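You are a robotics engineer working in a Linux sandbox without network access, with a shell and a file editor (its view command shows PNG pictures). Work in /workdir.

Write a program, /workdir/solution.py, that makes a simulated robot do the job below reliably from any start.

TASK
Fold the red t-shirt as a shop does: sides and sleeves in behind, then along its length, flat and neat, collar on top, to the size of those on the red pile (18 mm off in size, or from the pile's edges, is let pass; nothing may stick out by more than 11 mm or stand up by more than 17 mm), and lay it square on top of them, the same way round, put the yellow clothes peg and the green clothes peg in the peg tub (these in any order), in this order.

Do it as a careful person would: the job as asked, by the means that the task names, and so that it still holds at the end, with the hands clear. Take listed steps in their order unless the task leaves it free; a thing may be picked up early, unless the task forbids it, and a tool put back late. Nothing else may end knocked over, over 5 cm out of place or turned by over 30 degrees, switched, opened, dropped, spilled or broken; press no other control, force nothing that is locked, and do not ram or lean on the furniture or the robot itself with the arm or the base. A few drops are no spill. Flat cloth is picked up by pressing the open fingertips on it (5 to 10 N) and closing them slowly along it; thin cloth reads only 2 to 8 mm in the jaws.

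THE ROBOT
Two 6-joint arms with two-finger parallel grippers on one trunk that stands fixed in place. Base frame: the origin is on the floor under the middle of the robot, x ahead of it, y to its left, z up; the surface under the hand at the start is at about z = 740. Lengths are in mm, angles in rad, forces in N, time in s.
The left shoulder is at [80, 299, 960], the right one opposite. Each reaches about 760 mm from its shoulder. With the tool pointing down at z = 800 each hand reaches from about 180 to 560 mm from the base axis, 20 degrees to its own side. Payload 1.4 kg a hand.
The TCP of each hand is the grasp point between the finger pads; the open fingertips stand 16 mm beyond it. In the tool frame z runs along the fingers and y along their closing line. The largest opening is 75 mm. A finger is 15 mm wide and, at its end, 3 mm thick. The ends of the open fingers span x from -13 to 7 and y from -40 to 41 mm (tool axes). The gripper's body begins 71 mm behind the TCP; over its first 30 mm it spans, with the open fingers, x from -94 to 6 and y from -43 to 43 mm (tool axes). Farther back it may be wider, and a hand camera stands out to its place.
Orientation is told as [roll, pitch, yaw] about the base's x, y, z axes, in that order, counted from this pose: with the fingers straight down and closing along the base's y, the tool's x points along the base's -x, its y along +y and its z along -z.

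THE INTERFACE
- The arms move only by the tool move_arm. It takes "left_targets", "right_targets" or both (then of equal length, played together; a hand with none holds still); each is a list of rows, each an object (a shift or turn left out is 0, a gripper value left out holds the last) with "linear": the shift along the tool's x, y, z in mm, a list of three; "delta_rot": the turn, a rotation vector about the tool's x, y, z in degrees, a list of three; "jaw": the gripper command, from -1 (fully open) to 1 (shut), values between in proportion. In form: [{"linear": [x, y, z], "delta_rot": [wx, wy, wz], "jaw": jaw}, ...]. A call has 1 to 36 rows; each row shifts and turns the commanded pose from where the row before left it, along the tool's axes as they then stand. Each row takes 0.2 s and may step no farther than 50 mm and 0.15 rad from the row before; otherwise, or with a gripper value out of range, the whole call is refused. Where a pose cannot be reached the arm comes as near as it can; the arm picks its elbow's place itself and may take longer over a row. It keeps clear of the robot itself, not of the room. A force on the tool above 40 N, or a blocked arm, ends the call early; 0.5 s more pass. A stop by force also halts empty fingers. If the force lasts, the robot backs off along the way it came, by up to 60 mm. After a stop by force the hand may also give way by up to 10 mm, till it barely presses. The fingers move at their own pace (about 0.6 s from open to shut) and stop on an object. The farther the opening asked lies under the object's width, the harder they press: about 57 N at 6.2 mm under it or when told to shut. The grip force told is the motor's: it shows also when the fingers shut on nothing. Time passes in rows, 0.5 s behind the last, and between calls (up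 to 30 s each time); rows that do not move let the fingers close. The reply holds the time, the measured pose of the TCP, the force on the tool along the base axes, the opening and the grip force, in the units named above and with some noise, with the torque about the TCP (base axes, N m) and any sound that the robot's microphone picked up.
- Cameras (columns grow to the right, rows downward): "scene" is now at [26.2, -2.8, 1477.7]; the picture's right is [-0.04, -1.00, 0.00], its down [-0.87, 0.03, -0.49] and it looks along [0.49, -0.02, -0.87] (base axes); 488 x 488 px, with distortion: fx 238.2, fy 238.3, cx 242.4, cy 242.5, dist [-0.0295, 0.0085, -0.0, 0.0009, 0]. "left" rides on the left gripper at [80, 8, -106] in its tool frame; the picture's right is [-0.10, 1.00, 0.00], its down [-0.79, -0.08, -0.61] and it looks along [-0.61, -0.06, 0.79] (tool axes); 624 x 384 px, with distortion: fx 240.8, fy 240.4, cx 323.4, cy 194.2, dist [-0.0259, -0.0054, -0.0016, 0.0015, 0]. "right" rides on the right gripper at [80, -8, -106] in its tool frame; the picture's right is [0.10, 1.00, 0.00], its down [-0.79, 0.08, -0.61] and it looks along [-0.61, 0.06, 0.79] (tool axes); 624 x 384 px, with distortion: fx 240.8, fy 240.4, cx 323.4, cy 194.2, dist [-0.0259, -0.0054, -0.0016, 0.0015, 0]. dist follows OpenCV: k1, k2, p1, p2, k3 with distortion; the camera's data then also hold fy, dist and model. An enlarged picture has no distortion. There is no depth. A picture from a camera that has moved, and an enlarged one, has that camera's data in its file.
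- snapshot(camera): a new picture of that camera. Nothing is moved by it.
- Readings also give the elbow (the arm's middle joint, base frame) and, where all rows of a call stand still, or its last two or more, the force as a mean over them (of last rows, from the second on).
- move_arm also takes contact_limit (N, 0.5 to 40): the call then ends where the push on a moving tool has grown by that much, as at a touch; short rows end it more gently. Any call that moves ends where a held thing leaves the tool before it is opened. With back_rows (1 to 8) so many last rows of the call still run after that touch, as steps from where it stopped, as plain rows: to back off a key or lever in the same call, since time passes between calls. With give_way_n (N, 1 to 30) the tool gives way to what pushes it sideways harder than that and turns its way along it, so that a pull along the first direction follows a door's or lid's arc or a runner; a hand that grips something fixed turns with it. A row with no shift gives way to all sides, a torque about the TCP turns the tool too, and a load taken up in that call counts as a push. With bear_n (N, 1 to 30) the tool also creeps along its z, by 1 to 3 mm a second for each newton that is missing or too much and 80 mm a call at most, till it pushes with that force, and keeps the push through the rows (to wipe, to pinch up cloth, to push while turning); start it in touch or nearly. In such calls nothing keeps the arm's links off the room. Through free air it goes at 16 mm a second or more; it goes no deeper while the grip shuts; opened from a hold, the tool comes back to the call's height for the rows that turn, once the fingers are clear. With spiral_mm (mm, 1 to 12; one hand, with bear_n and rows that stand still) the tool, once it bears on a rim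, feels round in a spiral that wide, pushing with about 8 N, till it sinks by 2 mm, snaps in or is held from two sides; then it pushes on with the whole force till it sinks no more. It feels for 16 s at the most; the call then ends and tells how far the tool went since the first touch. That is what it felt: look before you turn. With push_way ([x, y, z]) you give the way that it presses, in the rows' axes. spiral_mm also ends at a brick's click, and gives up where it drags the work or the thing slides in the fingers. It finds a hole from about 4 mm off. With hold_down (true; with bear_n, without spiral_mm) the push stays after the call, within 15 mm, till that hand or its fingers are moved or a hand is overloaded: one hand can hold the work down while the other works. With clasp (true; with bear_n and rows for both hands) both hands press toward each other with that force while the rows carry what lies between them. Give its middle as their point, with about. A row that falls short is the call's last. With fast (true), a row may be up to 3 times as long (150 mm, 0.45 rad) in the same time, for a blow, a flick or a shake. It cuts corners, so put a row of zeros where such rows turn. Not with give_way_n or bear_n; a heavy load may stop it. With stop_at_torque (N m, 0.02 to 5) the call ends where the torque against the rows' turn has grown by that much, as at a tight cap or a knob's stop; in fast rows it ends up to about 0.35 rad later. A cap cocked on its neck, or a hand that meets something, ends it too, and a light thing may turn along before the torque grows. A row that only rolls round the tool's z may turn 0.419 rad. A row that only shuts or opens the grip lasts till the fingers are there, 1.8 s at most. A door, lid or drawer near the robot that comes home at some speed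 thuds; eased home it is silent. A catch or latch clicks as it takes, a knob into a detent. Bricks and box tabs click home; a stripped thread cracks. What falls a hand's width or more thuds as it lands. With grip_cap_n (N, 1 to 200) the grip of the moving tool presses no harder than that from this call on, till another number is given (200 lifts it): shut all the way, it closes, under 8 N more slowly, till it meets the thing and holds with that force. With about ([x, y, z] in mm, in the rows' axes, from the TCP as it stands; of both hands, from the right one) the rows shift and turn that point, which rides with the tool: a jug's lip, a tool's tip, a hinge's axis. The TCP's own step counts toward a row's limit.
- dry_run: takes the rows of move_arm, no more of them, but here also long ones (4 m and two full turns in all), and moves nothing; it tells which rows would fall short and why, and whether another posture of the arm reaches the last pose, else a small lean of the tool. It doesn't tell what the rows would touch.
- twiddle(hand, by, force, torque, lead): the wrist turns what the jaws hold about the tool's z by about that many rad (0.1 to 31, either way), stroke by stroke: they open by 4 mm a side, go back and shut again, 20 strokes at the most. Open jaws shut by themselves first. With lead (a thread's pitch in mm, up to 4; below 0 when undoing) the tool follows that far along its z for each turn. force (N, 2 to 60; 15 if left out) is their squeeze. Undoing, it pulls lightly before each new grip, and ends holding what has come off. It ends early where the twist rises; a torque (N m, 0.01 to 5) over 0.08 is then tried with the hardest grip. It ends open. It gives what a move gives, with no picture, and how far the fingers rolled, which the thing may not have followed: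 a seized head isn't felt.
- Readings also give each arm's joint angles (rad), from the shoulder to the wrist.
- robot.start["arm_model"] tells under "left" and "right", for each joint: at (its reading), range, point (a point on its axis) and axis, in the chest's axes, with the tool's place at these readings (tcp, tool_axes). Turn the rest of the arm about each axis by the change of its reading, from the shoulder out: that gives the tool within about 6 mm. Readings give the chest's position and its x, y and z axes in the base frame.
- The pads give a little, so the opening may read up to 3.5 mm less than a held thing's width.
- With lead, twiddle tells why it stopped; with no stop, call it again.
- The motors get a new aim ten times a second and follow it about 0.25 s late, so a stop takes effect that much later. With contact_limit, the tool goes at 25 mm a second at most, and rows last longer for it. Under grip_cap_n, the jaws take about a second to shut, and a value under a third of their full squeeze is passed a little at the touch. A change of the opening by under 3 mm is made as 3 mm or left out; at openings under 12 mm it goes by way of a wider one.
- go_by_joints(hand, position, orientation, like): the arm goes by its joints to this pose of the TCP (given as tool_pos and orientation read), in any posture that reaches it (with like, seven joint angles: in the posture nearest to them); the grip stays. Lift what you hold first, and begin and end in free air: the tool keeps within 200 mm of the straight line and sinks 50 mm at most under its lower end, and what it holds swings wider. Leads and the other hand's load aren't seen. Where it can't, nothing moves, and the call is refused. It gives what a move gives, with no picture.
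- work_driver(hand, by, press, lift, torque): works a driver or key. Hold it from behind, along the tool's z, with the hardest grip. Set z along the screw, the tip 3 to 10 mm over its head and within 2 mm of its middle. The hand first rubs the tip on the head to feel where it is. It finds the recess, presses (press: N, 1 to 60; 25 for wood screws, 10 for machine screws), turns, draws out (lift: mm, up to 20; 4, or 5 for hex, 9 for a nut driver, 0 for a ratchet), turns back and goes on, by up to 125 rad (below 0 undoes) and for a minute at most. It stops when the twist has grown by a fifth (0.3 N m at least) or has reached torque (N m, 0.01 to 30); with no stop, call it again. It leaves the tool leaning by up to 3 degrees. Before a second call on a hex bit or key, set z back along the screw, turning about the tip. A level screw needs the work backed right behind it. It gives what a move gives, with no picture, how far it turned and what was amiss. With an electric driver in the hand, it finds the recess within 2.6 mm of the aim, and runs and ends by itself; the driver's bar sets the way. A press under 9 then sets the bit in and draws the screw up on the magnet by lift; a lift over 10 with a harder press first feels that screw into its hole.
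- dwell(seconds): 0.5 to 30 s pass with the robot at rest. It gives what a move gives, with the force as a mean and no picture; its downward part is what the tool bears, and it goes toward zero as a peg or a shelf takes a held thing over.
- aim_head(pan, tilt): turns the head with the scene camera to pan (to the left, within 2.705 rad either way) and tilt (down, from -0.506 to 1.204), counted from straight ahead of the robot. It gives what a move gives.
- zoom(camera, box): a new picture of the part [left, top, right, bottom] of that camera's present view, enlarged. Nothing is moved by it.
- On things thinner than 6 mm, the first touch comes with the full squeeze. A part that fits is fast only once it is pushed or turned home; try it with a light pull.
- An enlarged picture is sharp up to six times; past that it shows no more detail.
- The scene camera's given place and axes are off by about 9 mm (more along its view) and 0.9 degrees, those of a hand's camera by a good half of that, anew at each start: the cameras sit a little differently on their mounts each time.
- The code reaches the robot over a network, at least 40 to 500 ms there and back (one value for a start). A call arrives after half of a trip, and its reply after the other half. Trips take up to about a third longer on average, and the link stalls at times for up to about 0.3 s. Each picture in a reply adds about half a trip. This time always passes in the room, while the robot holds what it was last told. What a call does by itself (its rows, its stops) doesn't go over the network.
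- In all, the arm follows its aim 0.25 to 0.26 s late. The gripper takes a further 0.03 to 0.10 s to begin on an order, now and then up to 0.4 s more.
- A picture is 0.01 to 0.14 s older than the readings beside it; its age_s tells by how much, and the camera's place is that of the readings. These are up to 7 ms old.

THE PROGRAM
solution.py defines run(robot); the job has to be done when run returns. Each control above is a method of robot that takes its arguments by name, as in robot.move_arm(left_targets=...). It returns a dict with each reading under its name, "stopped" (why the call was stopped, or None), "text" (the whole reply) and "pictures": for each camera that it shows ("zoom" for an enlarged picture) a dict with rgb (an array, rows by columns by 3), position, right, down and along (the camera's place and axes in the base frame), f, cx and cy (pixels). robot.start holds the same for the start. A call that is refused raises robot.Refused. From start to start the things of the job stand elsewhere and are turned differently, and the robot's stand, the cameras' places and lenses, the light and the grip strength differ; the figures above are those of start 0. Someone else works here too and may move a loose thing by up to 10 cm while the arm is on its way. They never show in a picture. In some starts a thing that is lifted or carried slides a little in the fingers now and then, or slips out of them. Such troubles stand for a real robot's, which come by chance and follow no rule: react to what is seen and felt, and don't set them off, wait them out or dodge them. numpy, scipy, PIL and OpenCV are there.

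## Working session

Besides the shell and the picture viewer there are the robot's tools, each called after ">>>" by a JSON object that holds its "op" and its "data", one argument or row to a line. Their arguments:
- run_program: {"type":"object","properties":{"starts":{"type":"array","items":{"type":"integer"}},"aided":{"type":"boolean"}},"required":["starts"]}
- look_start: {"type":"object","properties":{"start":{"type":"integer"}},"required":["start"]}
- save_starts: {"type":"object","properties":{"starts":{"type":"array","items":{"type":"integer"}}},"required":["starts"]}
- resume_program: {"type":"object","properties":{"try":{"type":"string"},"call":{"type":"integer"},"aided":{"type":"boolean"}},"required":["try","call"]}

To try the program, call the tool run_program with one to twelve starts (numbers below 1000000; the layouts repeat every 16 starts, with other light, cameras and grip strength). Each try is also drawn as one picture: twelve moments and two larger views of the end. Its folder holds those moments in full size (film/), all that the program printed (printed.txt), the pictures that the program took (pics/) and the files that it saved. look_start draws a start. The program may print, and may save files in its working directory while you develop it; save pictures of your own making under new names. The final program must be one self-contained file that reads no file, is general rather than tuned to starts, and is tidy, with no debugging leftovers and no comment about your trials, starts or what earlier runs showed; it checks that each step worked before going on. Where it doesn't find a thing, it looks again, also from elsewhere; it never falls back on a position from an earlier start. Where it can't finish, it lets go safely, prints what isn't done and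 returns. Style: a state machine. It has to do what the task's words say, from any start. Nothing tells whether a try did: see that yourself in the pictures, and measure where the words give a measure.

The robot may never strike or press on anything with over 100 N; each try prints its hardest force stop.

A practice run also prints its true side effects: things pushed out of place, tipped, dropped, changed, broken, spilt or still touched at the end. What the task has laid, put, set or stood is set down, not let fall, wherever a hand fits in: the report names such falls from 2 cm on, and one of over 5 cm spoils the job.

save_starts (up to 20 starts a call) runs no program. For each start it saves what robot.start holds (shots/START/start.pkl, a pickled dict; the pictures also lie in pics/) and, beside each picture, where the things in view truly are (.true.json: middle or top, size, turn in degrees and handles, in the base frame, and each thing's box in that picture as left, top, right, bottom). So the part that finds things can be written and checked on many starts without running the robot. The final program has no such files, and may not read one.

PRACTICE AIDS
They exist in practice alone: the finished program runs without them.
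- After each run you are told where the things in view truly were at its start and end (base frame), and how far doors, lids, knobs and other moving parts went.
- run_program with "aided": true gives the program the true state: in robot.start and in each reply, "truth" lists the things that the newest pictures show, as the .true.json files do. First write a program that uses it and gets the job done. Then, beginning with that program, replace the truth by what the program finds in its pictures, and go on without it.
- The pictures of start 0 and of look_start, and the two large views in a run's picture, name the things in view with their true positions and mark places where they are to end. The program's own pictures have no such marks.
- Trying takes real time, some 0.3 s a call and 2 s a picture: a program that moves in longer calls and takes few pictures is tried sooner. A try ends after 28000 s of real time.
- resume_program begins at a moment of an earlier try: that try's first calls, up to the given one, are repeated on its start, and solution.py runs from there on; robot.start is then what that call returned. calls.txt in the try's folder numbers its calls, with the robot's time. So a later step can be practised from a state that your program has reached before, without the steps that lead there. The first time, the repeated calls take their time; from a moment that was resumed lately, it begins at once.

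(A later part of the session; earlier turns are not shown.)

```bash
cd /workdir; cat dev/e15.py
```

```text
PARK = {"left": (np.array([290., 230, 930]), attitude(-0.2)), "right": (np.array([230., -540, 930]), attitude(-0.9))}
WIDTH, LENGTH, PILE_TOP = 215., 244., 781.
def err(body, *sides):
    for side in sides:
        a = body.arms[side]; p, R = a.pose(); g, G = a.goal()
        log(f"{side} at {p} err {p-g} w {a.width} tool z {R[:,2]*100}")
def calibrate(body, eyes):
    body.travel(PARK)
    view = eyes.aim(-0.3, 1.0)
    shirt = find_flat_shirt(view)
    close = eyes.close_up(shirt.world(SHIRT))
    shots = []
    yc = shirt.origin[1]
    for side, a, b in (("right", (320, max(yc - 250, -480)), (600, 0)), ("left", (310, -190), (540, min(yc + 330, 170)))):
        arm = body.arms[side]
        for k, pose in enumerate(survey_poses(arm, shirt, a, b, 12)):
            try: body.travel({side: pose})
            except Trouble: continue
            shots.append((side, arm.joints, eyes.hand_picture(side)))
        body.travel({side: PARK[side]})
        eyes.fit_mount(side, [p for s, q, p in shots if s == side])
    shirt, mis = eyes.fit_arms(shots, shirt)
    eyes.fit_scene(close, shirt)
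    log('misfit', mis); log('shirt', shirt.origin, np.degrees(shirt.angle))
    eyes.scene()
    return shirt

def spun(tool, angle, axis=UP):
    return turn(angle * np.asarray(axis, float)) @ tool

def tipped(tool, way):
    """The tool with its fingers tipped toward a level direction, by that vector's length in rad."""
    return turn([way[1], -way[0], 0]) @ tool

def room(frame, size, points):
    """How far the nearest of some points lies outside a rectangle centred on a frame."""
    gaps = np.abs(frame.local(points)) - np.divide(size, 2)
    return float((np.linalg.norm(np.maximum(gaps, 0), axis=1) + np.minimum(gaps.max(axis=1), 0)).min())

def rim(frame, size):
    return Outline([frame.world(rectangle(*size))]).points[::6]

TUB, PEG = (135., 100.), (80., 23.)
def resample(knots, step):
    """Rows at even steps along a line of knots; the first three columns count as the place."""
    knots = np.array(knots, float)
    lengths = np.r_[0, np.cumsum(np.linalg.norm(np.diff(knots[:, :3], axis=0), axis=1) + 1e-6)]
    marks = lengths[-1] * fractions(int(lengths[-1] / step) + 1)
    return np.stack([np.interp(marks, lengths, column) for column in knots.T], axis=1)

def between(start, end, t):
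    """The frame at fraction t of the arc that carries one frame to another."""
    spin, way = wrap(end.angle - start.angle) + 1e-9, end.origin - start.origin
    chord = Frame((0, 0), (t - 1) * spin / 2).world(way) * np.sin(t * spin / 2) / np.sin(spin / 2)
    return Frame(start.origin + chord, start.angle + t * spin)

class Hold:
    """Both hands' grips on a line across the shirt; the frame lies in the middle of that line."""

    def __init__(self, body, frame, lean):
        self.body = body
        self.grips = {s: frame.local(body.arms[s].goal()[0]) for s in SIDES}
        self.tools = {s: tipped(spun(body.arms[s].goal()[1], -frame.angle), [-lean, 0]) for s in SIDES}
        self.knot = [*frame.origin, np.mean([body.arms[s].goal()[0][2] for s in SIDES]) - TABLE, frame.angle, lean, 0]

    def move(self, *knots, step=22):
        for ease in (0, 0.15, 0.3):
            try: return self.attempt(knots, step, ease)
            except Barred as e: log('barred', ease, e)
        raise Barred('hold')

    def attempt(self, knots, step, ease):
        """Each knot is x, y, height, angle, the fingers' tip toward the collar, and the hands' spread."""
        paths = {s: [] for s in SIDES}
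        for x, y, z, angle, tip, spread in resample([self.knot, *knots], step):
            tip -= ease
            for s, sign in zip(SIDES, SIGNS):
                point = at(Frame((x, y), angle).world(self.grips[s] + [0, sign * spread]), TABLE + z)
                paths[s].append((point, spun(tipped(self.tools[s], [tip, 0]), angle)))
        self.body.follow(paths)
        self.knot = list(knots[-1])
        err(self.body, *SIDES)

class Job:
    def __init__(self, robot):
        self.robot = robot = Spy(robot); self.first = 'setup'
        if robot.start['time_s'] < 1:
            self.lay = layout_of(robot); self.body = Body(robot); self.eyes = Eyes(self.body)
        else:
            state = min(STATES, key=lambda s: sum(np.abs(s['arms'][h]['joints'] - np.array(robot.start[h + '_joint angles'])[JOINTS]).sum() for h in SIDES))
            self.body = Body.__new__(Body); self.body.robot = robot; self.body.arms = {h: Arm.__new__(Arm) for h in SIDES}
            for h in SIDES: vars(self.body.arms[h]).update(state['arms'][h])
            self.eyes = Eyes(self.body); self.eyes.shift, self.eyes.spin = state['eyes']; robot.n = state['n']
            vars(self).update({k: Frame(*v[1:]) if isinstance(v, tuple) and v and isinstance(v[0], str) else v for k, v in state['job'].items()})
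            self.first = state['step']; self.eyes.scene()
        self.left, self.right = self.body.arms['left'], self.body.arms['right']
    def shot(self, name, hands=(), box=((190, 90), (700, 90), (190, -400), (700, -400))):
        v = self.eyes.close_up(np.array(box), 20); save_pic(name, v.rgb); pickle.dump(vars(v), open(name + '.pkl', 'wb'))
        for s in hands: self.hand(name, s)
        t = self.robot.seen['red t-shirt']; log(name, 'truth', 'top', t['top_z'], 'neck', t.get('neck'), 'own', np.array(t.get('own_corners', 0)).astype(int).tolist())
        return v
    def hand(self, name, s):
        h = self.eyes.hand_view(s); save_pic(name + s, h.rgb); pickle.dump(vars(h), open(name + s + '.pkl', 'wb')); return h
    def mark(self, name):
        state = dict(arms={s: {k: v for k, v in vars(a).items()} for s, a in self.body.arms.items()}, eyes=(self.eyes.shift, self.eyes.spin), n=self.robot.n,
                     job={k: (('Frame', v.origin, v.angle) if isinstance(v, Frame) else v) for k, v in vars(self).items() if k not in ('robot', 'body', 'eyes', 'left', 'right', 'pegs')})
        pickle.dump(state, open('state_' + name + '.pkl', 'wb')); log('=====', name, self.robot.n)
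    def gauge(self, p): return self.shirt.world(self.true0.local(np.array(p)))
    def true_frame(self, t, turn=0): return Frame(self.gauge(t['centre']), wrap(np.radians(t['yaw'] + turn) + self.shirt.angle - self.true0.angle))
    def true_pile(self):
        P = {round(t['centre'][2] / 20): t for t in self.robot.piles}
        log('piles', [(t['centre'], t['yaw']) for t in P.values()])
        return self.true_frame(P[max(P)], 90)
    def setup(self):
        self.shirt = calibrate(self.body, self.eyes)
        T = self.robot.seen
        t = T['red t-shirt']; hem = np.array(t['own_corners'])[:2, :2].mean(0); self.true0 = Frame(hem, bearing(np.array(t['neck'][:2]) - hem))
        self.home = self.pile = self.true_pile()
        self.tub = self.true_frame(T['peg tub'])
        self.pegs = {n: self.true_frame(T[n + ' clothes peg']) for n in ('green', 'yellow')}
        self.plan()

    def plan(self):
        y0 = min(self.opt['lane'], rim(self.tub, TUB)[:, 1].min() - 140)
        x0 = max(205, self.shirt.origin[0] - 45)
        slant = (x0 - 205) / 500
        self.strip = Frame((x0, y0 + 200 * slant), -slant)
        self.near = max(235, min(self.shirt.origin[0], 268))
        self.y0 = y0
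        self.lane = min(y0, -135)
        log('strip', self.strip.origin, np.degrees(self.strip.angle))

    def carry_peg(self, peg, spot, z, angle=None):
        body, left = self.body, self.left
        yaw = left.outward(peg.origin) + wrap(2 * (peg.angle - left.outward(peg.origin))) / 2
        pose = pinch_pose(left, peg.origin, yaw, z=TABLE + 3, skew=0.1)
        body.travel({"left": (pose[0] + 70 * UP, pose[1])}, {"left": 45})
        self.hand('peg', 'left')
        body.glide({"left": pose}, step=15)
        body.grip({"left": [0]}, grip_cap_n=20); body.wait(0.5)
        log('peg width', left.width)
        body.glide({"left": (pose[0] + 35 * UP, pose[1])})
        end = pinch_pose(left, spot, left.outward(spot) + (0 if angle is None else wrap(2 * (angle - left.outward(spot))) / 2), z=z + 3, skew=0.1)
        body.glide({"left": (at(spot, TABLE + 40), end[1])})
        body.glide({"left": end}, step=15)
        body.grip({"left": [34]}, grip_cap_n=200)
        body.glide({"left": (at(spot, TABLE + 90), end[1])})

    def clear_pegs(self):
        zone = Frame(self.strip.world([245, 0]), self.strip.angle)
        def free(peg): return room(zone, (510, WIDTH), rim(peg, PEG))
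        for name, peg in self.pegs.items():
            log(name, 'free', free(peg))
            if free(peg) > 14: continue
            others = np.vstack([rim(self.tub, TUB)] + [rim(p, PEG) for n, p in self.pegs.items() if n != name])
            options = []
            for x, y in product(np.arange(self.near + 45, 420, 10.), self.tub.origin[1] + np.arange(-100, 135, 10.)):
                spot = Frame((x, y), 0)
                options.append((min(free(spot) - 10, room(spot, (90, 50), others), 25) - 0.02 * np.linalg.norm(spot.origin - peg.origin), spot))
            score, spot = max(options, key=lambda o: o[0]); log('park', spot.origin, score)
            self.carry_peg(peg, spot.origin, TABLE, 0)
            self.pegs[name] = spot

    def take_up(self):
        body, shirt, left, right = self.body, self.shirt, self.left, self.right
        self.top_u = top_u = 450; fold_v = WIDTH / 2
        us = np.arange(13, 46, 4.0)
        for index, pose in islice(pinch_poses(left, [shirt.world([u, fold_v]) for u in us], shirt.angle, skew=0.5), 12):
            try: pinch(body, {"left": pose}, 38); break
            except Barred as e: log('barred', e)
        self.hem_u = hem_u = us[index]
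        self.span = span = top_u - hem_u
        log('hem width', left.width)
        shoulder, angle = shirt.world([top_u, fold_v]), shirt.angle
        x, height = max(215, pose[0][0]), 30.
        aside = attitude(shirt.angle, -0.3, -0.7)
        body.glide({"left": (at([pose[0][0] + 3, pose[0][1]], CLOTH + height), aside)})
        for attempt in range(4):
            pull = 0
            while np.linalg.norm(shoulder - pull * heading(angle) - right.base) > 632: pull += 1
            log('pull', pull)
            if pull == 0: break
            pull += 12
            back = min(pull, x - 215); x -= back
            gain = lambda h: np.sqrt(h * h + 340 * h) - 170 * np.arcsinh(np.sqrt(h * h + 340 * h) / 170)
            hs = np.arange(0, 330.); height = float(np.interp(gain(height) + pull - back, gain(hs), hs))
            body.glide({"left": (at([x, pose[0][1]], CLOTH + height), aside)})
            shoulder = shoulder - pull * heading(angle)
            body.travel({"right": (at(shoulder - 100 * heading(right.outward(shoulder) - 0.1), CLOTH + 130), attitude(right.outward(shoulder) - 0.2, 0.2))})
            view = self.eyes.hand_view('right')
            frame, share = fit_pattern(view, Outline([SHIRT], lambda u, v: (u > 300) & (v > 50)), Frame(shoulder - Frame((0, 0), angle).world([top_u, fold_v]), angle), 70, 0.4)
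            log('upper', x, height, shoulder, frame.world([top_u, fold_v]), np.degrees(frame.angle), share)
            shoulder, angle = frame.world([top_u, fold_v]), frame.angle
        for attempt in range(3):
            try: pinch(body, {"right": pinch_pose(right, shoulder, 0.7 * right.outward(shoulder) + 0.3 * angle)}, 38); break
            except Barred as e:
                log('barred', e)
                body.glide({"left": (left.goal()[0] + [0, 12, 0], attitude(shirt.angle, -0.3, -0.9 - 0.15 * attempt))})
        log('shoulder width', right.width)

    def fold_sides(self):
        body, span, opt, strip = self.body, self.span, self.opt, self.strip
        starts = {s: body.arms[s].goal() for s in SIDES}
        line = starts["right"][0] - starts["left"][0]
        middle = starts["left"][0] + line / 2
        taut, mid_u = span + 12, self.hem_u + span / 2
        def apart(centre, direction, length):
            return {s: centre + k * length / 2 * unit(direction) for s, k in (("left", -1), ("right", 1))}
        turn_v, height, run = -WIDTH / 2 - 12, 223., 230.
        top, along = at(strip.world([mid_u, turn_v + run]), 1135), at(heading(strip.angle), 0)
        high = {"left": attitude(strip.angle, 0, -0.7), "right": attitude(strip.angle + 0.3, 0.5)}
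        low = {"left": attitude(strip.angle, -0.1, -0.95), "right": attitude(strip.angle + 0.15, 0.5)}
        end = {"left": attitude(strip.angle, -0.4, -0.3), "right": attitude(strip.angle + 0.3, 0.55, -0.2)}
        paths = {s: [] for s in SIDES}
        for t in fractions(15):
            early = min(1, 2 * t)
            direction = at(heading(bearing(line) + t * wrap(strip.angle - bearing(line))), (1 - early) * line[2] / span + early * 0.1)
            points = apart(middle + (top - middle) * [t, t, min(1, 1.3 * t)], direction, np.linalg.norm(line) + t * (taut - np.linalg.norm(line)))
            for s in SIDES:
                paths[s].append((points[s], blend(starts[s], (top, high[s]), t)[1]))
        body.follow(paths)
        err(body, *SIDES)
        paths = {s: [] for s in SIDES}
        for t in fractions(13):
            out = run * (1 - t)
            z = np.interp(out, [0, 115, 195, run], [height, 335, 382, 395])
            points = apart(at(strip.world([mid_u, turn_v + out]), TABLE + z), along + 0.1 * np.clip((z - 290) / 105, 0, 1) * UP, taut)
            for s in SIDES:
                paths[s].append((points[s], blend((top, high[s]), (top, low[s]), t)[1]))
        body.follow(paths)
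        err(body, *SIDES)
        paths = {s: [] for s in SIDES}
        for t in fractions(13):
            centre = at(strip.world([mid_u, turn_v + t * (WIDTH + 5)]), TABLE + 13 + (1 - t) * (height - 13) + 10 * np.sin(np.pi * t))
            points = apart(centre, along, np.interp(t, [0.8, 1], [taut, span + 5]))
            for s in SIDES:
                paths[s].append((points[s], blend((top, low[s]), (top, end[s]), t)[1]))
        body.follow(paths)
        err(body, *SIDES)
        let_go(body, SIDES)

    def look(self, name, z, **k):
        self.body.travel(PARK)
        box = np.array([at(p, h) for p in self.pile.world(rectangle(LENGTH + 24, WIDTH + 24)) for h in (740, 781)])
        return cloth_outline(self.shot(name, **k), z, box)

    def measure_strip(self):
        world = self.look('r0', TABLE + 5); outline = self.strip.local(world)
        (near, near_slope), (far, far_slope) = border(outline, 30, 440, -1), border(outline, 30, 440, 1)
        frame = Frame(self.strip.world([0, (near + far) / 2]), self.strip.angle + np.arctan((near_slope + far_slope) / 2))
        o = frame.local(world)
        hem, hem_slope = border(o[:, ::-1], -90, 90, -1); neck = o[:, 0].max()
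        self.strip = Frame(frame.world([hem, 0]), frame.angle); self.length = neck - hem
        self.outline = o = self.strip.local(world)
        self.edges = [np.dot(border(o, 190, 300, sign), [1, 245]) for sign in (1, -1)]
        log('widths', np.array([far - near + (far_slope - near_slope) * u for u in (30, 440)]), 'edges', np.array([near, far]), np.array(self.edges), 'length', self.length, 'hem', self.strip.origin, 'hem slope', np.degrees(hem_slope), 'angle', np.degrees(frame.angle))

    def measure(self, name, length, z=TABLE + 8):
        world = self.look(name, z, box=self.packet.world(rectangle(length + 60, 280) + [length / 2, 0])); o = self.packet.local(world)
        first, last = o[:, 0].min() + 25, o[:, 0].max() - 50
        (right, s1), (left, s2) = border(o, first, last, -1), border(o, first, last, 1)
        frame = Frame(self.packet.world([0, (left + right) / 2]), self.packet.angle + np.arctan((s1 + s2) / 2))
        fold, s3 = border(frame.local(world)[:, ::-1], -80, 80, -1)
        self.packet = frame = Frame(frame.world([fold, 0]), frame.angle)
        self.outline = o = frame.local(world)
        self.top = o[:, 0].max()
        log('packet', name, frame.origin, round(np.degrees(frame.angle), 1), 'widths', np.array([left - right + (s2 - s1) * u for u in (first, last)]), 'fold slope', round(np.degrees(s3), 1), 'size', np.ptp(o, axis=0), 'top', round(self.top), 'top_z', self.robot.seen['red t-shirt']['top_z'])

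    def take_across(self, frame, u, opening=66, lean=0.0, sweep=0.0, z=CLOTH + 2, enough=5.8, force=8):
        body = self.body
        middle = max(u, 65)
        edges = [np.dot(border(self.outline, middle - 45, middle + 45, sign), [1, middle]) for sign in SIGNS]
        for attempt in range(3):
            spots = {s: frame.world([u, edge - k * (inside + 3 * attempt)]) for s, k, edge, inside in zip(SIDES, SIGNS, edges, self.opt['inside'])}
            poses = pinch_pair(body, spots, {"left": frame.angle - 1.57, "right": frame.angle + 1.57}, -lean, z, 0.4)
            if not attempt: body.travel({s: (p + [0, 25 * k, 90], R) for (s, (p, R)), k in zip(poses.items(), SIGNS)})
            try: pinch(body, poses, opening, sweep, force + 2 * attempt)
            except Barred: raise
            except Trouble as e: log('missed', e)
            log('grip widths', [body.arms[s].width for s in SIDES])
            if attempt == 2 or min(body.arms[s].width for s in SIDES) >= enough: break
            body.grip({s: [opening] for s in SIDES})
        return Hold(body, Frame(frame.world([u + sweep, np.mean(edges)]), frame.angle), lean)

    def drag(self, frames, z, force, opening=70, within=560):
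        body, right = self.body, self.right
        start = frames[0]
        grip = start.local(start.origin - max(0, np.linalg.norm(start.origin - right.base) - within) * heading(right.outward(start.origin)))
        knots = np.array([[*f.world(grip), 0, f.angle] for f in frames])
        far = np.linalg.norm(knots[:, :2] - right.base, axis=1)
        yaws = [right.outward(k[:2]) - k[3] for k in knots]
        yaw = np.average(yaws, weights=np.maximum(far - 450, 20))
        def pose(k): return at(k[:2], z), attitude(yaw + k[3], np.clip((np.linalg.norm(k[:2] - right.base) - 470) / 230, 0, 0.6))
        def pressed(p, pull):
            q = right.reach(p, 0.5); return q + right.give(q, at(pull, -force))
        point, tool = pose(knots[0])
        body.travel({"right": (point + 70 * UP, tool)}, {"right": opening})
        body.run({"right": [right.reach((point + h * UP, tool), 0.5) for h in (40, 20, 8)] + [pressed((point, tool), (0, 0))] * 2}, settle=False)
        first = right.pose()[0]; log('pressed', first - point, right.force)
        path = resample(knots, 18); ways = np.diff(np.vstack([knots[:1], path]), axis=0)[:, :2]
        body.run({"right": [pressed(pose(k), 0.5 * (force + 4) * unit(w) * min(1, (i + 1) / 2)) for i, (k, w) in enumerate(zip(path, ways))]}, settle=False)
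        log('drag miss', (right.pose()[0] - first)[:2] - (knots[-1] - knots[0])[:2], right.force)
        here = right.pose()
        body.run({"right": [pressed(here, (0, 0))] + [right.reach((here[0] + h * UP, here[1]), 0.5) for h in (0, 10, 30, 70)]})

    def push_pose(self, frame, sign, u, gap, z, front=True):
        point = at(frame.world([u, sign * (WIDTH / 2 + 6 + gap)]), TABLE + z)
        return point, attitude(frame.angle - sign * np.pi / 2, self.opt['pitch']) if front else attitude(frame.angle + sign * np.pi / 2, -0.06)

    def push(self, start, end, front):
        body = self.body
        way, spin = between(start, end, 0.5).local([start.origin, end.origin]), wrap(end.angle - start.angle)
        way = way[1] - way[0]
        u = np.clip((-WIDTH / 2 * way[0] - 88 ** 2 * spin) / abs(way[1]), -70, 70)
        log('push', way, round(np.degrees(spin)), 'u', round(u))
        pose = lambda t, gap, z=10: self.push_pose(between(start, end, t), 1, u, gap, z, front)
        body.travel({"right": pose(0, 24, 130)}, {"right": 72})
        body.follow({"right": [pose(0, 24, z) for z in (100, 70, 40, 20, 10)] + [pose(0, g) for g in (12, 0)]}, yield_by=0.3)
        self.hand('push%d' % front, 'right')
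        body.follow({"right": [pose(t, 0) for t in fractions(int(np.linalg.norm(way) / 18) + 2)]}, yield_by=0.3); err(body, "right")
        body.follow({"right": [pose(1, g, z) for g, z in ((8, 11), (18, 16), (24, 40), (24, 85), (24, 130))]}, yield_by=0.6)

    def see_pile(self, name, park=PARK):
        self.body.travel(park); self.shot(name, box=self.pile.world(rectangle(340, 340))); self.pile = self.true_pile()
        P = {round(t['centre'][2] / 20): t for t in self.robot.piles}; self.lower = self.true_frame(P[min(P)], 90)

    def fetch_pile(self):
        self.measure_strip()
        x = max(352, self.shirt.origin[0] + 68)
        edge = self.strip.world(self.outline); edge = edge[(edge[:, 0] < x + 150), 1].min()
        target = Frame((x, edge - WIDTH / 2 - 18), self.strip.angle + 0.06)
        log('target', target.origin)
        self.drag([self.pile, target], PILE_TOP, 9)
        self.pile = target; self.see_pile('e1'); log('pile off', target.local(self.pile.origin), np.degrees(self.pile.angle - target.angle))

    def tuck(self):
        u = self.opt['t1']
        hold = self.take_across(self.strip, u, enough=4.5)
        x, y, _, angle = hold.knot[:4]; line = Frame((x, y), self.strip.angle)
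        def knot(u, z, tip): return [*line.world([u, 0]), z, line.angle, tip, 4]
        hold.move(knot(u - 5, u - 12, 0.35), knot(u - 25, u - 35, 0.5), knot(24, 30, 0.5), knot(10, 12, 0.5))
        let_go(self.body, SIDES, 30)
        self.packet = Frame(line.world([-12, 0]), line.angle)
        self.measure('b3', 390)

    def roll(self):
        opt, pile = self.opt, self.pile
        if opt['t1'] == 0: self.packet, self.top = self.strip, self.length
        hold = self.take_across(self.packet, self.top - opt['half'])
        x, y, _, angle = hold.knot[:4]; line = Frame((x, y), angle)
        def knot(u, z, tip): return [*line.world([u, 0]), z, line.angle, tip, opt['spread']]
        def over(u, z, tip): return [*pile.world([u, 0]), 41 + z, pile.angle, tip, opt['spread']]
        h, back = opt['h'], max(opt['back'], 240 - x)
        log('roll from', x, 'back', back)
        hold.move(knot(-40, 0.7 * h, 0.1), knot(min(-41, back + 60), h, 0.2), knot(back, h, 0.4)); self.shot('c1')
        hold.move(knot(back + opt['peel'] * (250 - h), 250, 0.2), knot(back + opt['peel'] * (250 - h) + 20, 290, 0.2)); self.shot('c2', SIDES)
        far = LENGTH / 2 + opt['delta']
        while self.left.solve((at(pile.world([far, 84]), 781 + 255), attitude(-1.57, 0.3)), 1.2) is None: far -= 3
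        log('far', far - LENGTH / 2)
        hold.move(over(far - 30, 258, 0.3), over(far, 255, 0.3), step=opt['step']); self.shot('c3', SIDES)
        k = opt['slack']
        hold.move(over(far - 5, 225, 0.3), over(65 + k, 200, 0.3), over(-15 + k, 136, 0.35), step=16); self.shot('c4', SIDES)
        hold.move(over(-80 + k / 2, 57, 0.35), over(-103, 12, 0.35), step=16)
        if opt['release'] == 'side':
            self.body.grip({s: [30] for s in SIDES})
            goals = {s: self.body.arms[s].goal() for s in SIDES}
            self.body.follow({s: [(goals[s][0] + at(k * out * pile.axes[1], z), goals[s][1]) for out, z in ((10, 3), (22, 8), (34, 18), (40, 45), (40, 80))] for s, k in zip(SIDES, SIGNS)})
        else: let_go(self.body, SIDES, 34)
        self.see_pile('f3'); log('pile moved', pile.local(self.pile.origin), np.degrees(self.pile.angle - pile.angle))
        self.side_views('f3')

    def return_pile(self):
        home = self.home
        self.drag([self.pile, home], PILE_TOP + 8, self.opt['press'])
        self.body.travel({"right": (at(self.right.base + min(440, np.linalg.norm(home.origin - self.right.base) - 40) * unit(home.origin - self.right.base), 930), attitude(self.right.outward(home.origin), 0.0))}); self.hand('g1', 'right')
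        self.pile = home; self.see_pile('g2', {"right": (np.array([230., -60, 930]), attitude(0.9))})
        log('pile back', home.local(self.pile.origin), np.degrees(self.pile.angle - home.angle), 'lower', home.local(self.lower.origin))

    def side_views(self, name):
        pile = self.pile
        for side, k in zip(SIDES, SIGNS):
            try:
                self.body.travel({side: (at(pile.world([20, k * 130]), 900), attitude(pile.angle - k * 1.3, 0.15))}); self.hand(name, side)
            except Trouble as e: log('no view', e)
            self.body.travel({side: PARK[side]})

def V(t1=100, h=130, back=-200, peel=0.8, delta=15, slack=0, step=22, half=250, lane=-90, spread=4, release='side', inside=(25, 32), press=8): return dict(locals())
VARIANTS = {0: V(), 1: V(peel=0, release='back'), 2: V(h=100, slack=15, lane=-110, press=5), 3: V(t1=0, h=170, back=-60, lane=-110), 4: V(delta=25, spread=9), 5: V(peel=0.4, slack=-10, release='back'),
            6: V(h=150, back=-120, peel=0.3, lane=-110, press=11), 7: V(inside=(38, 42), press=5), 8: V(spread=0, inside=(32, 38), release='back'), 9: V(h=100, peel=0, spread=9, delta=35), 12: V(inside=(18, 28)), 15: V(t1=0, h=130, back=-200)}

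def run(robot):
    job = Job(robot)
    job.opt = dict(VARIANTS.get(job.lay, VARIANTS[0])); log(job.opt)
    names = ['setup', 'clear_pegs', 'take_up', 'fold_sides', 'fetch_pile', 'tuck', 'roll', 'return_pile']
    try:
        for name in names[names.index(job.first):]:
            if name == 'tuck' and not job.opt['t1']: continue
            job.mark(name); getattr(job, name)()
        job.mark('end')
    except Trouble as e:
        print('trouble in', name, str(e)[:200]); log('trouble', e); save_pic('trouble', job.eyes.scene().rgb)
    print('t', job.robot.t)
```

```bash
cd /workdir; sed -n 338,424p dev/p1_core.py; cat dev/devlog.py dev/build.py dev/t_fake.py dev/fake.py dev/onpile.py dev/tops.py dev/t_pile.py
```

```text
    def glide(self, goals, step=25.0, widths=None, **options):
        """Straight lines to poses."""
        starts = {side: self.arms[side].goal() for side in goals}
        strides = [stride(starts[side], goals[side]) for side in goals]
        count = int(max(max(length / step, angle / 0.09) for length, angle in strides)) + 1
        paths = {s: [blend(starts[s], goals[s], (i + 1) / count) for i in range(count)] for s in goals}
        return self.follow(paths, {s: [w] * count for s, w in (widths or {}).items()}, **options)

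    def travel(self, goals, widths=None, **options):
        """Goes through free air by the joints, arching where the hand would dip on the way."""
        ends, count = {}, 1
        for side, goal in goals.items():
            arm = self.arms[side]
            ends[side] = arm.reach(goal, 1.0)
            length, angle = stride(arm.goal(), goal)
            count = max(count, int(max(length / 38, angle / 0.11, np.abs(ends[side] - arm.aim).max() / 0.12)) + 1)
        tracks = {}
        for side, goal in goals.items():
            arm, tracks[side] = self.arms[side], []
            floor = min(arm.goal()[0][2], goal[0][2])
            for i in range(1, count + 1):
                q = arm.aim + (ends[side] - arm.aim) * i / count
                point, tool = arm.pose(q)
                raised = arm.solve((at(point, floor), tool), 1.0) if point[2] < floor - 3 else None
                tracks[side].append(q if raised is None else raised)
        return self.run(tracks, {s: [w] * count for s, w in (widths or {}).items()}, **options)

    def grip(self, widths, **options):
        """Sets the openings, row by row, and leaves the arms as they are."""
        return self.take(self.robot.move_arm(
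            **{s + "_targets": [{"jaw": jaw(w)} for w in widths[s]] for s in widths}, **options))


def step_row(before, after):
    return {"linear": (before[1].T @ (after[0] - before[0])).tolist(),
            "delta_rot": np.degrees(turn_vector(before[1].T @ after[1])).tolist()}


def jaw(width):
    return float(np.clip(1 - 2 * width / OPEN, -1, 1))


# ---------------------------------------------------------------- cameras

def camera_axes(picture):
    return Rotation.from_matrix(np.array([picture["right"], picture["down"], picture["along"]]).T).as_matrix()


class View:
    """A picture with the true place and axes of its camera."""

    def __init__(self, picture, place, axes):
        self.rgb, self.place, self.axes = picture["rgb"], place, axes
        self.focus = np.array([picture["f"], picture.get("fy", picture["f"])], float)
        self.centre = np.array([picture["cx"], picture["cy"]], float)
        self.lens = np.array(picture.get("dist", np.zeros(5)), float)

    def project(self, points):
        local = (np.asarray(points, float) - self.place) @ self.axes
        depth = np.maximum(local[..., 2], 1e-3)
        x, y = local[..., 0] / depth, local[..., 1] / depth
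        k1, k2, p1, p2, k3 = self.lens
        r = np.minimum(x * x + y * y, 3.0)
        gain = 1 + r * (k1 + r * (k2 + r * k3))
        bent = np.stack([x * gain + 2 * p1 * x * y + p2 * (r + 2 * x * x),
                         y * gain + p1 * (r + 2 * y * y) + 2 * p2 * x * y], -1)
        return bent * self.focus + self.centre

    def sights(self, pixels):
        """Lines of sight in the camera's own axes."""
        flat = ((np.asarray(pixels, float).reshape(-1, 2) - self.centre) / self.focus)[:, None]
        flat = cv2.undistortPointsIter(flat, np.eye(3), self.lens, None, None, (3, 20, 1e-7))[:, 0]
        return np.c_[flat, np.ones(len(flat))]

    def onto(self, pixels, z):
        rays = self.sights(pixels) @ self.axes.T
        return self.place[:2] + rays[:, :2] * ((z - self.place[2]) / np.minimum(rays[:, 2], -1e-3))[:, None]

    def plan(self, frame, us, vs, z):
        """The picture as seen from above on the level z: rows are the u and columns the v of a frame."""
        grid = frame.world(np.stack(np.meshgrid(us, vs, indexing="ij"), -1))
        pixels = self.project(np.dstack([grid, np.full(grid.shape[:2], z)])).astype(np.float32)
        return cv2.remap(self.rgb, pixels[..., 0], pixels[..., 1], cv2.INTER_LINEAR)


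def channels(rgb, blur=0.7):
    return cv2.split(cv2.GaussianBlur(rgb.astype(np.float32), (0, 0), blur))


# ================================================================ DEV
import pickle, time
np.set_printoptions(precision=1, suppress=True, linewidth=200)
LOGF = open('log.txt', 'a')
def log(*a):
    print(*a, file=LOGF, flush=True)
class Spy:
    def __init__(self, robot):
        self._r = robot; self.start = robot.start; self.Refused = robot.Refused; self.n = 0; self.t = robot.start.get('time_s', 0); self.seen = {}; self.piles = []; self.note(robot.start.get('truth'))
    def note(self, truth):
        for t in truth or []:
            self.seen[t['name']] = t
            if 'folded' in t['name']: self.piles.append(t)
    def __getattr__(self, name):
        f = getattr(self._r, name)
        def g(**k):
            r = f(**k); self.n += 1
            if name == 'dry_run' and 'every row' in r['text']: return r
            rows = max([len(v) for kk, v in k.items() if kk.endswith('targets')] + [0])
            opts = {kk: v for kk, v in k.items() if not kk.endswith('targets')}
            t = r.get('time_s', self.t); self.t = t
            self.note(r.get('truth'))
            extra = [l for l in r['text'].split('\n') if not l.startswith(('left_', 'right_', 'left joints', 'right joints', 'chest', 'head', 'time_s', 'truth'))]
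            st = ''
            if 'left_width' in r and name in ('move_arm', 'dwell', 'go_by_joints'):
                st = ' '.join(f"{s[0]}:w{r[s+'_width']} F{r[s+'_wrist_force']}" for s in SIDES if s + '_targets' in k or name != 'move_arm')
            log(f"  #{self.n} t={t} {name} {rows or ''} {opts or ''} {st} {r['stopped'] or ''} {' | '.join(extra)[:300] if name not in ('snapshot','zoom') else ''}")
            self.last = r
            return r
        return g
def save_pic(name, rgb):
    cv2.imwrite(name + '.jpg', rgb[:, :, ::-1], [cv2.IMWRITE_JPEG_QUALITY, 93])
def layout_of(robot):
    H = [(197,-104),(188,-188),(248,-257),(234,-245),(234,-295),(264,-282),(184,-245),(200,-200),(234,-95),(194,-100),(184,-245),(234,-245),(284,-195),(234,-245),(192,-98),(256,-90)]
    T = {t['name']: t for t in robot.start['truth']}
    C = np.array(T['red t-shirt']['own_corners'])[:2, :2].mean(0)
    c = [i for i, h in enumerate(H) if np.linalg.norm(C - h) < 3]
    if len(c) > 1:
        g = T['green clothes peg']['centre'][0]
        c = [{342: 3, 269: 11, 379: 13, 281: 6, 301: 10}[min((342, 269, 379, 281, 301), key=lambda v: abs(v - g))]]
    return c[0]
"""build.py MAIN [RUN STEP]... : solution.py from the parts, with saved states of runs embedded for resume_program"""
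import sys,glob,pickle,base64,zlib,os,re
main=sys.argv[1]; S=[]
for run,step in zip(sys.argv[2::2],sys.argv[3::2]):
    out=[]
    for d in sorted(glob.glob(f'/workdir/runs/{run}*'),key=lambda d:int(re.findall(r'\d+',d)[-1])):
        f=f'{d}/state_{step}.pkl'
        if not os.path.exists(f): continue
        s=pickle.load(open(f,'rb')); s['step']=step
        moves=[int(l.split()[0]) for l in open(d+'/calls.txt') if l.split()[-1] in('move_arm','dwell','aim_head') and int(l.split()[0])<=s['n']]
        s['n']=moves[-1]; S.append(s); out.append(f"{os.path.basename(d)}:{s['n']}")
    print(step,*out)
parts=[open(f'/workdir/dev/{p}.py').read() for p in ('p1_core','p2_cloth','devlog')]
parts.append(f"\nimport base64, zlib\nSTATES = pickle.loads(zlib.decompress(base64.b64decode({base64.b64encode(zlib.compress(pickle.dumps(S)))!r})))\n")
parts.append(open(f'/workdir/dev/{main}.py').read())
open('/workdir/solution.py','w').write(''.join(parts))
import sys; sys.path.insert(0,'/workdir/dev')
from fake import *
from layouts import PILE
import clear, clear2
PILE.update({3:(403,-647,1),10:(340,-651,16)})
RAD=np.array([45,45,47,43,22,14,13,15.]); BP=np.array([55.6,17,17,1,1,13.6,184,876,70,62,0,470])
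os.makedirs('/tmp/f',exist_ok=True); os.chdir('/tmp/f'); open('log.txt','w')
m=load(); m.FAKE=True; del sys.modules['sol']
class F(Fake):
    def move_arm(s,**k):
        n=max(len(k.get(h+'_targets',[])) for h in s.A); G=[]
        for i in range(n):
            r=Fake.move_arm(s,**{a:v[i:i+1] for a,v in k.items() if a.endswith('targets')}); s.r['time_s']-=0.5
            q={h:np.array(r[h+'_joint angles'])[m.JOINTS] for h in s.A}
            G.append(min([clear.gap(s.A,q['left'],q['right'],RAD,True)]+[(lambda g:(g[0]+8,h+' '+g[1],g[2]))(clear2.bodygap(s.A[h],q[h],BP,True)) for h in s.A])+(i,))
        s.r['time_s']+=0.5
        g=min(G); fr=sys._getframe(1); names=[]
        while fr:
            if fr.f_code.co_filename.endswith('solution.py') and fr.f_code.co_name not in ('g','send','run','follow'): names.append(f'{fr.f_code.co_name}:{fr.f_lineno}')
            fr=fr.f_back
        if g[0]<LIM: print('   gap',round(g[0]),*g[1:],n,*names)
        return dict(s.r)
LIM=float(os.environ.get('LIM',9))
for s in map(int,sys.argv[1:]):
    st=pickle.load(open(f'/workdir/shots/{s}/start.pkl','rb'))
    T={}
    for f in glob.glob(f'/workdir/shots/{s}/pics/*.true.json'):
        for t in json.load(open(f))['things']: T[t['name']]=t
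    p=PILE.get(s,(420,-660,0)); T['red t-shirt'].setdefault('top_z',0); T['folded red t-shirt']=dict(name='folded red t-shirt',centre=[p[0],p[1],771],yaw=p[2]-90)
    st['truth']=list(T.values()); t=T['red t-shirt']; hem=np.array(t['own_corners'])[:2,:2].mean(0)
    m.find_flat_shirt=lambda v: m.Frame(hem,m.bearing(np.array(t['neck'][:2])-hem))
    m.Eyes.fit_arms=lambda self,shots,shirt:(shirt,0); m.Eyes.fit_scene=lambda *a:0; m.Eyes.fit_mount=lambda *a:0
    m.survey_poses=lambda *a:[]
    m.fit_pattern=lambda v,o,g,*a:(g,1)
    def outline(view,z,pile):
        fr=sys._getframe(1); job=fr.f_locals['self']; name=fr.f_locals.get('name','c2')
        P=m.Outline([m.SHIRT]).points; P[:,1]=np.clip(P[:,1],-107,107)
        if name[0] in 'bdef':
            c=110 if name[0]=='b' else 255; P[:,0]=np.maximum(P[:,0],c); return job.packet.world(P-[c,0])
        return job.strip.world(P+[0,8])
    m.cloth_outline=outline
    if not hasattr(m.Job,'_see'):
        m.Job._see=m.Job.see_pile
        def see(job,*a): job.robot.piles.append(dict(centre=[*job.pile.origin,771],yaw=np.degrees(job.pile.angle)-90)); job._see(*a)
        m.Job.see_pile=see
    try: print(s); m.run(F(m,st))
    except Exception as e:
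        import traceback; print(s,traceback.format_exc()[-300:])
"""kinematic stand-in to catch coding errors before a real run"""
import sys,pickle,numpy as np,importlib.util,os,json,glob
def load(path='/workdir/solution.py'):
    sp=importlib.util.spec_from_file_location('sol',path); m=importlib.util.module_from_spec(sp); sys.modules['sol']=m; sp.loader.exec_module(m); return m
class Fake:
    class Refused(Exception): pass
    def __init__(s,m,st):
        s.m=m; s.start=st; s.A={h:m.Arm(h,st) for h in m.SIDES}; s.cmd={h:s.A[h].command for h in s.A}; s.r={k:v for k,v in st.items() if k not in('arm_model','truth')}; s.r.update(text='',stopped=None,time_s=0.); s.trace=[]
    def move_arm(s,**k):
        n=0
        for h in s.A:
            rows=k.get(h+'_targets',[]); n=max(n,len(rows)); assert len(rows)<=36
            for row in rows:
                p,R=s.cmd[h]; d=np.array(row.get('linear',[0,0,0.])); w=np.radians(row.get('delta_rot',[0,0,0.]))
                assert np.linalg.norm(d)<=50 and np.linalg.norm(w)<=0.15
                s.cmd[h]=p,R=p+R@d,R@s.m.turn(w)
                q=s.A[h].unchain(p+R@s.m.TIP,R[None])[0]
                s.r[h+'_joint angles']=list(np.r_[q[:2],0,q[2:]])
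                if 'jaw' in row: s.r[h+'_width']=max(3,(1-row['jaw'])*37.5)
        s.r['time_s']+=0.2*n+0.5
        return dict(s.r)
    def dry_run(s,**k): return dict(text='every row is in reach',stopped=None)
    def __getattr__(s,name):
        def f(**k):
            r=dict(s.r); P=dict(s.start['pictures']); P['zoom']=P['scene']; r['pictures']=P; return r
        return f
"""onpile.py RUN NAME [z] -> top views in the top slab's true frame"""
import sys,re,glob,os; sys.path.insert(0,'/workdir/dev')
from tops import *
run,name=sys.argv[1:3]; z=float(sys.argv[3]) if len(sys.argv)>3 else 793; ims=[]
for d in sorted(glob.glob(f'/workdir/runs/{run}*'),key=lambda d:int(re.findall(r'\d+',d)[-1])):
    if not os.path.exists(f'{d}/{name}.pkl'): continue
    st=[f for f in (f'{d}/state_return_pile.pkl',f'{d}/state_end.pkl') if os.path.exists(f)]
    if not st: continue
    p=pickle.load(open(st[0 if name[0]=='f' else -1],'rb'))['job']['pile']; F=Frame(*p[1:]); s=0.75
    im=view(f'{d}/{name}.pkl').plan(F,np.arange(170,-170,-s),np.arange(160,-160,-s),z).copy()
    for g,c in ((0,(0,0,255)),(18,(0,160,0))):
        cv2.rectangle(im,(int((160-107.5-g)/s),int((170-122-g)/s)),(int((160+107.5+g)/s),int((170+122+g)/s)),c,1)
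    cv2.putText(im,d.split('start')[-1],(4,16),0,0.6,(0,0,0),2); ims.append(im)
grid(ims,min(4,len(ims)))
"""tops.py COLS x0 x1 y0 y1 scale z files(pkl)... -> /tmp/a.png top views"""
import sys,pickle; sys.path.insert(0,'/workdir/dev')
from p1_core import *
def view(f):
    v=View.__new__(View); vars(v).update(pickle.load(open(f,'rb'))); return v
def top(v,x0,x1,y0,y1,s,z,label=''):
    im=v.plan(Frame((0,0),0),np.arange(x1,x0,-s),np.arange(y1,y0,-s),z).copy()
    for x in range(int(np.ceil(x0/100))*100,int(x1),100):
        r=int((x1-x)/s); im[r:r+1,::6]=(0,0,255); cv2.putText(im,str(x),(2,r),0,0.35,(0,0,255))
    for y in range(int(np.ceil(y0/100))*100,int(y1),100):
        r=int((y1-y)/s); im[::6,r:r+1]=(0,0,255); cv2.putText(im,str(y),(r,10),0,0.35,(0,0,255))
    cv2.putText(im,label,(4,im.shape[0]-6),0,0.5,(0,120,0),2); return im
def grid(ims,cols):
    ims=ims+[np.zeros_like(ims[0])]*(-len(ims)%cols)
    cv2.imwrite('/tmp/a.png',np.vstack([np.hstack(ims[i:i+cols]) for i in range(0,len(ims),cols)])[:,:,::-1])
if __name__=='__main__':
    import os
    a=[float(v) for v in sys.argv[2:8]]
    grid([top(view(f),*a,f.split('start')[-1][:-4]) for f in sys.argv[8:] if os.path.exists(f)],int(sys.argv[1]))
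import sys,re,glob,os; sys.path.insert(0,'/workdir/dev')
from tops import *
ims=[]
for s in (0,2,4,5,7,9,12,15):
    d=f'/workdir/runs/028_start{s}'
    f=[f for f in (f'{d}/state_tuck.pkl',f'{d}/state_roll.pkl') if os.path.exists(f)][0]
    F=Frame(*pickle.load(open(f,'rb'))['job']['pile'][1:]); k=0.75
    im=view(f'{d}/e1.pkl').plan(F,np.arange(160,-160,-k),np.arange(160,-160,-k),775).copy()
    for u in (-100,0,100): im[int((160-u)/k),::5]=(0,0,255); im[::5,int((160-u)/k)]=(0,0,255)
    ims.append(im)
grid(ims,4)
```

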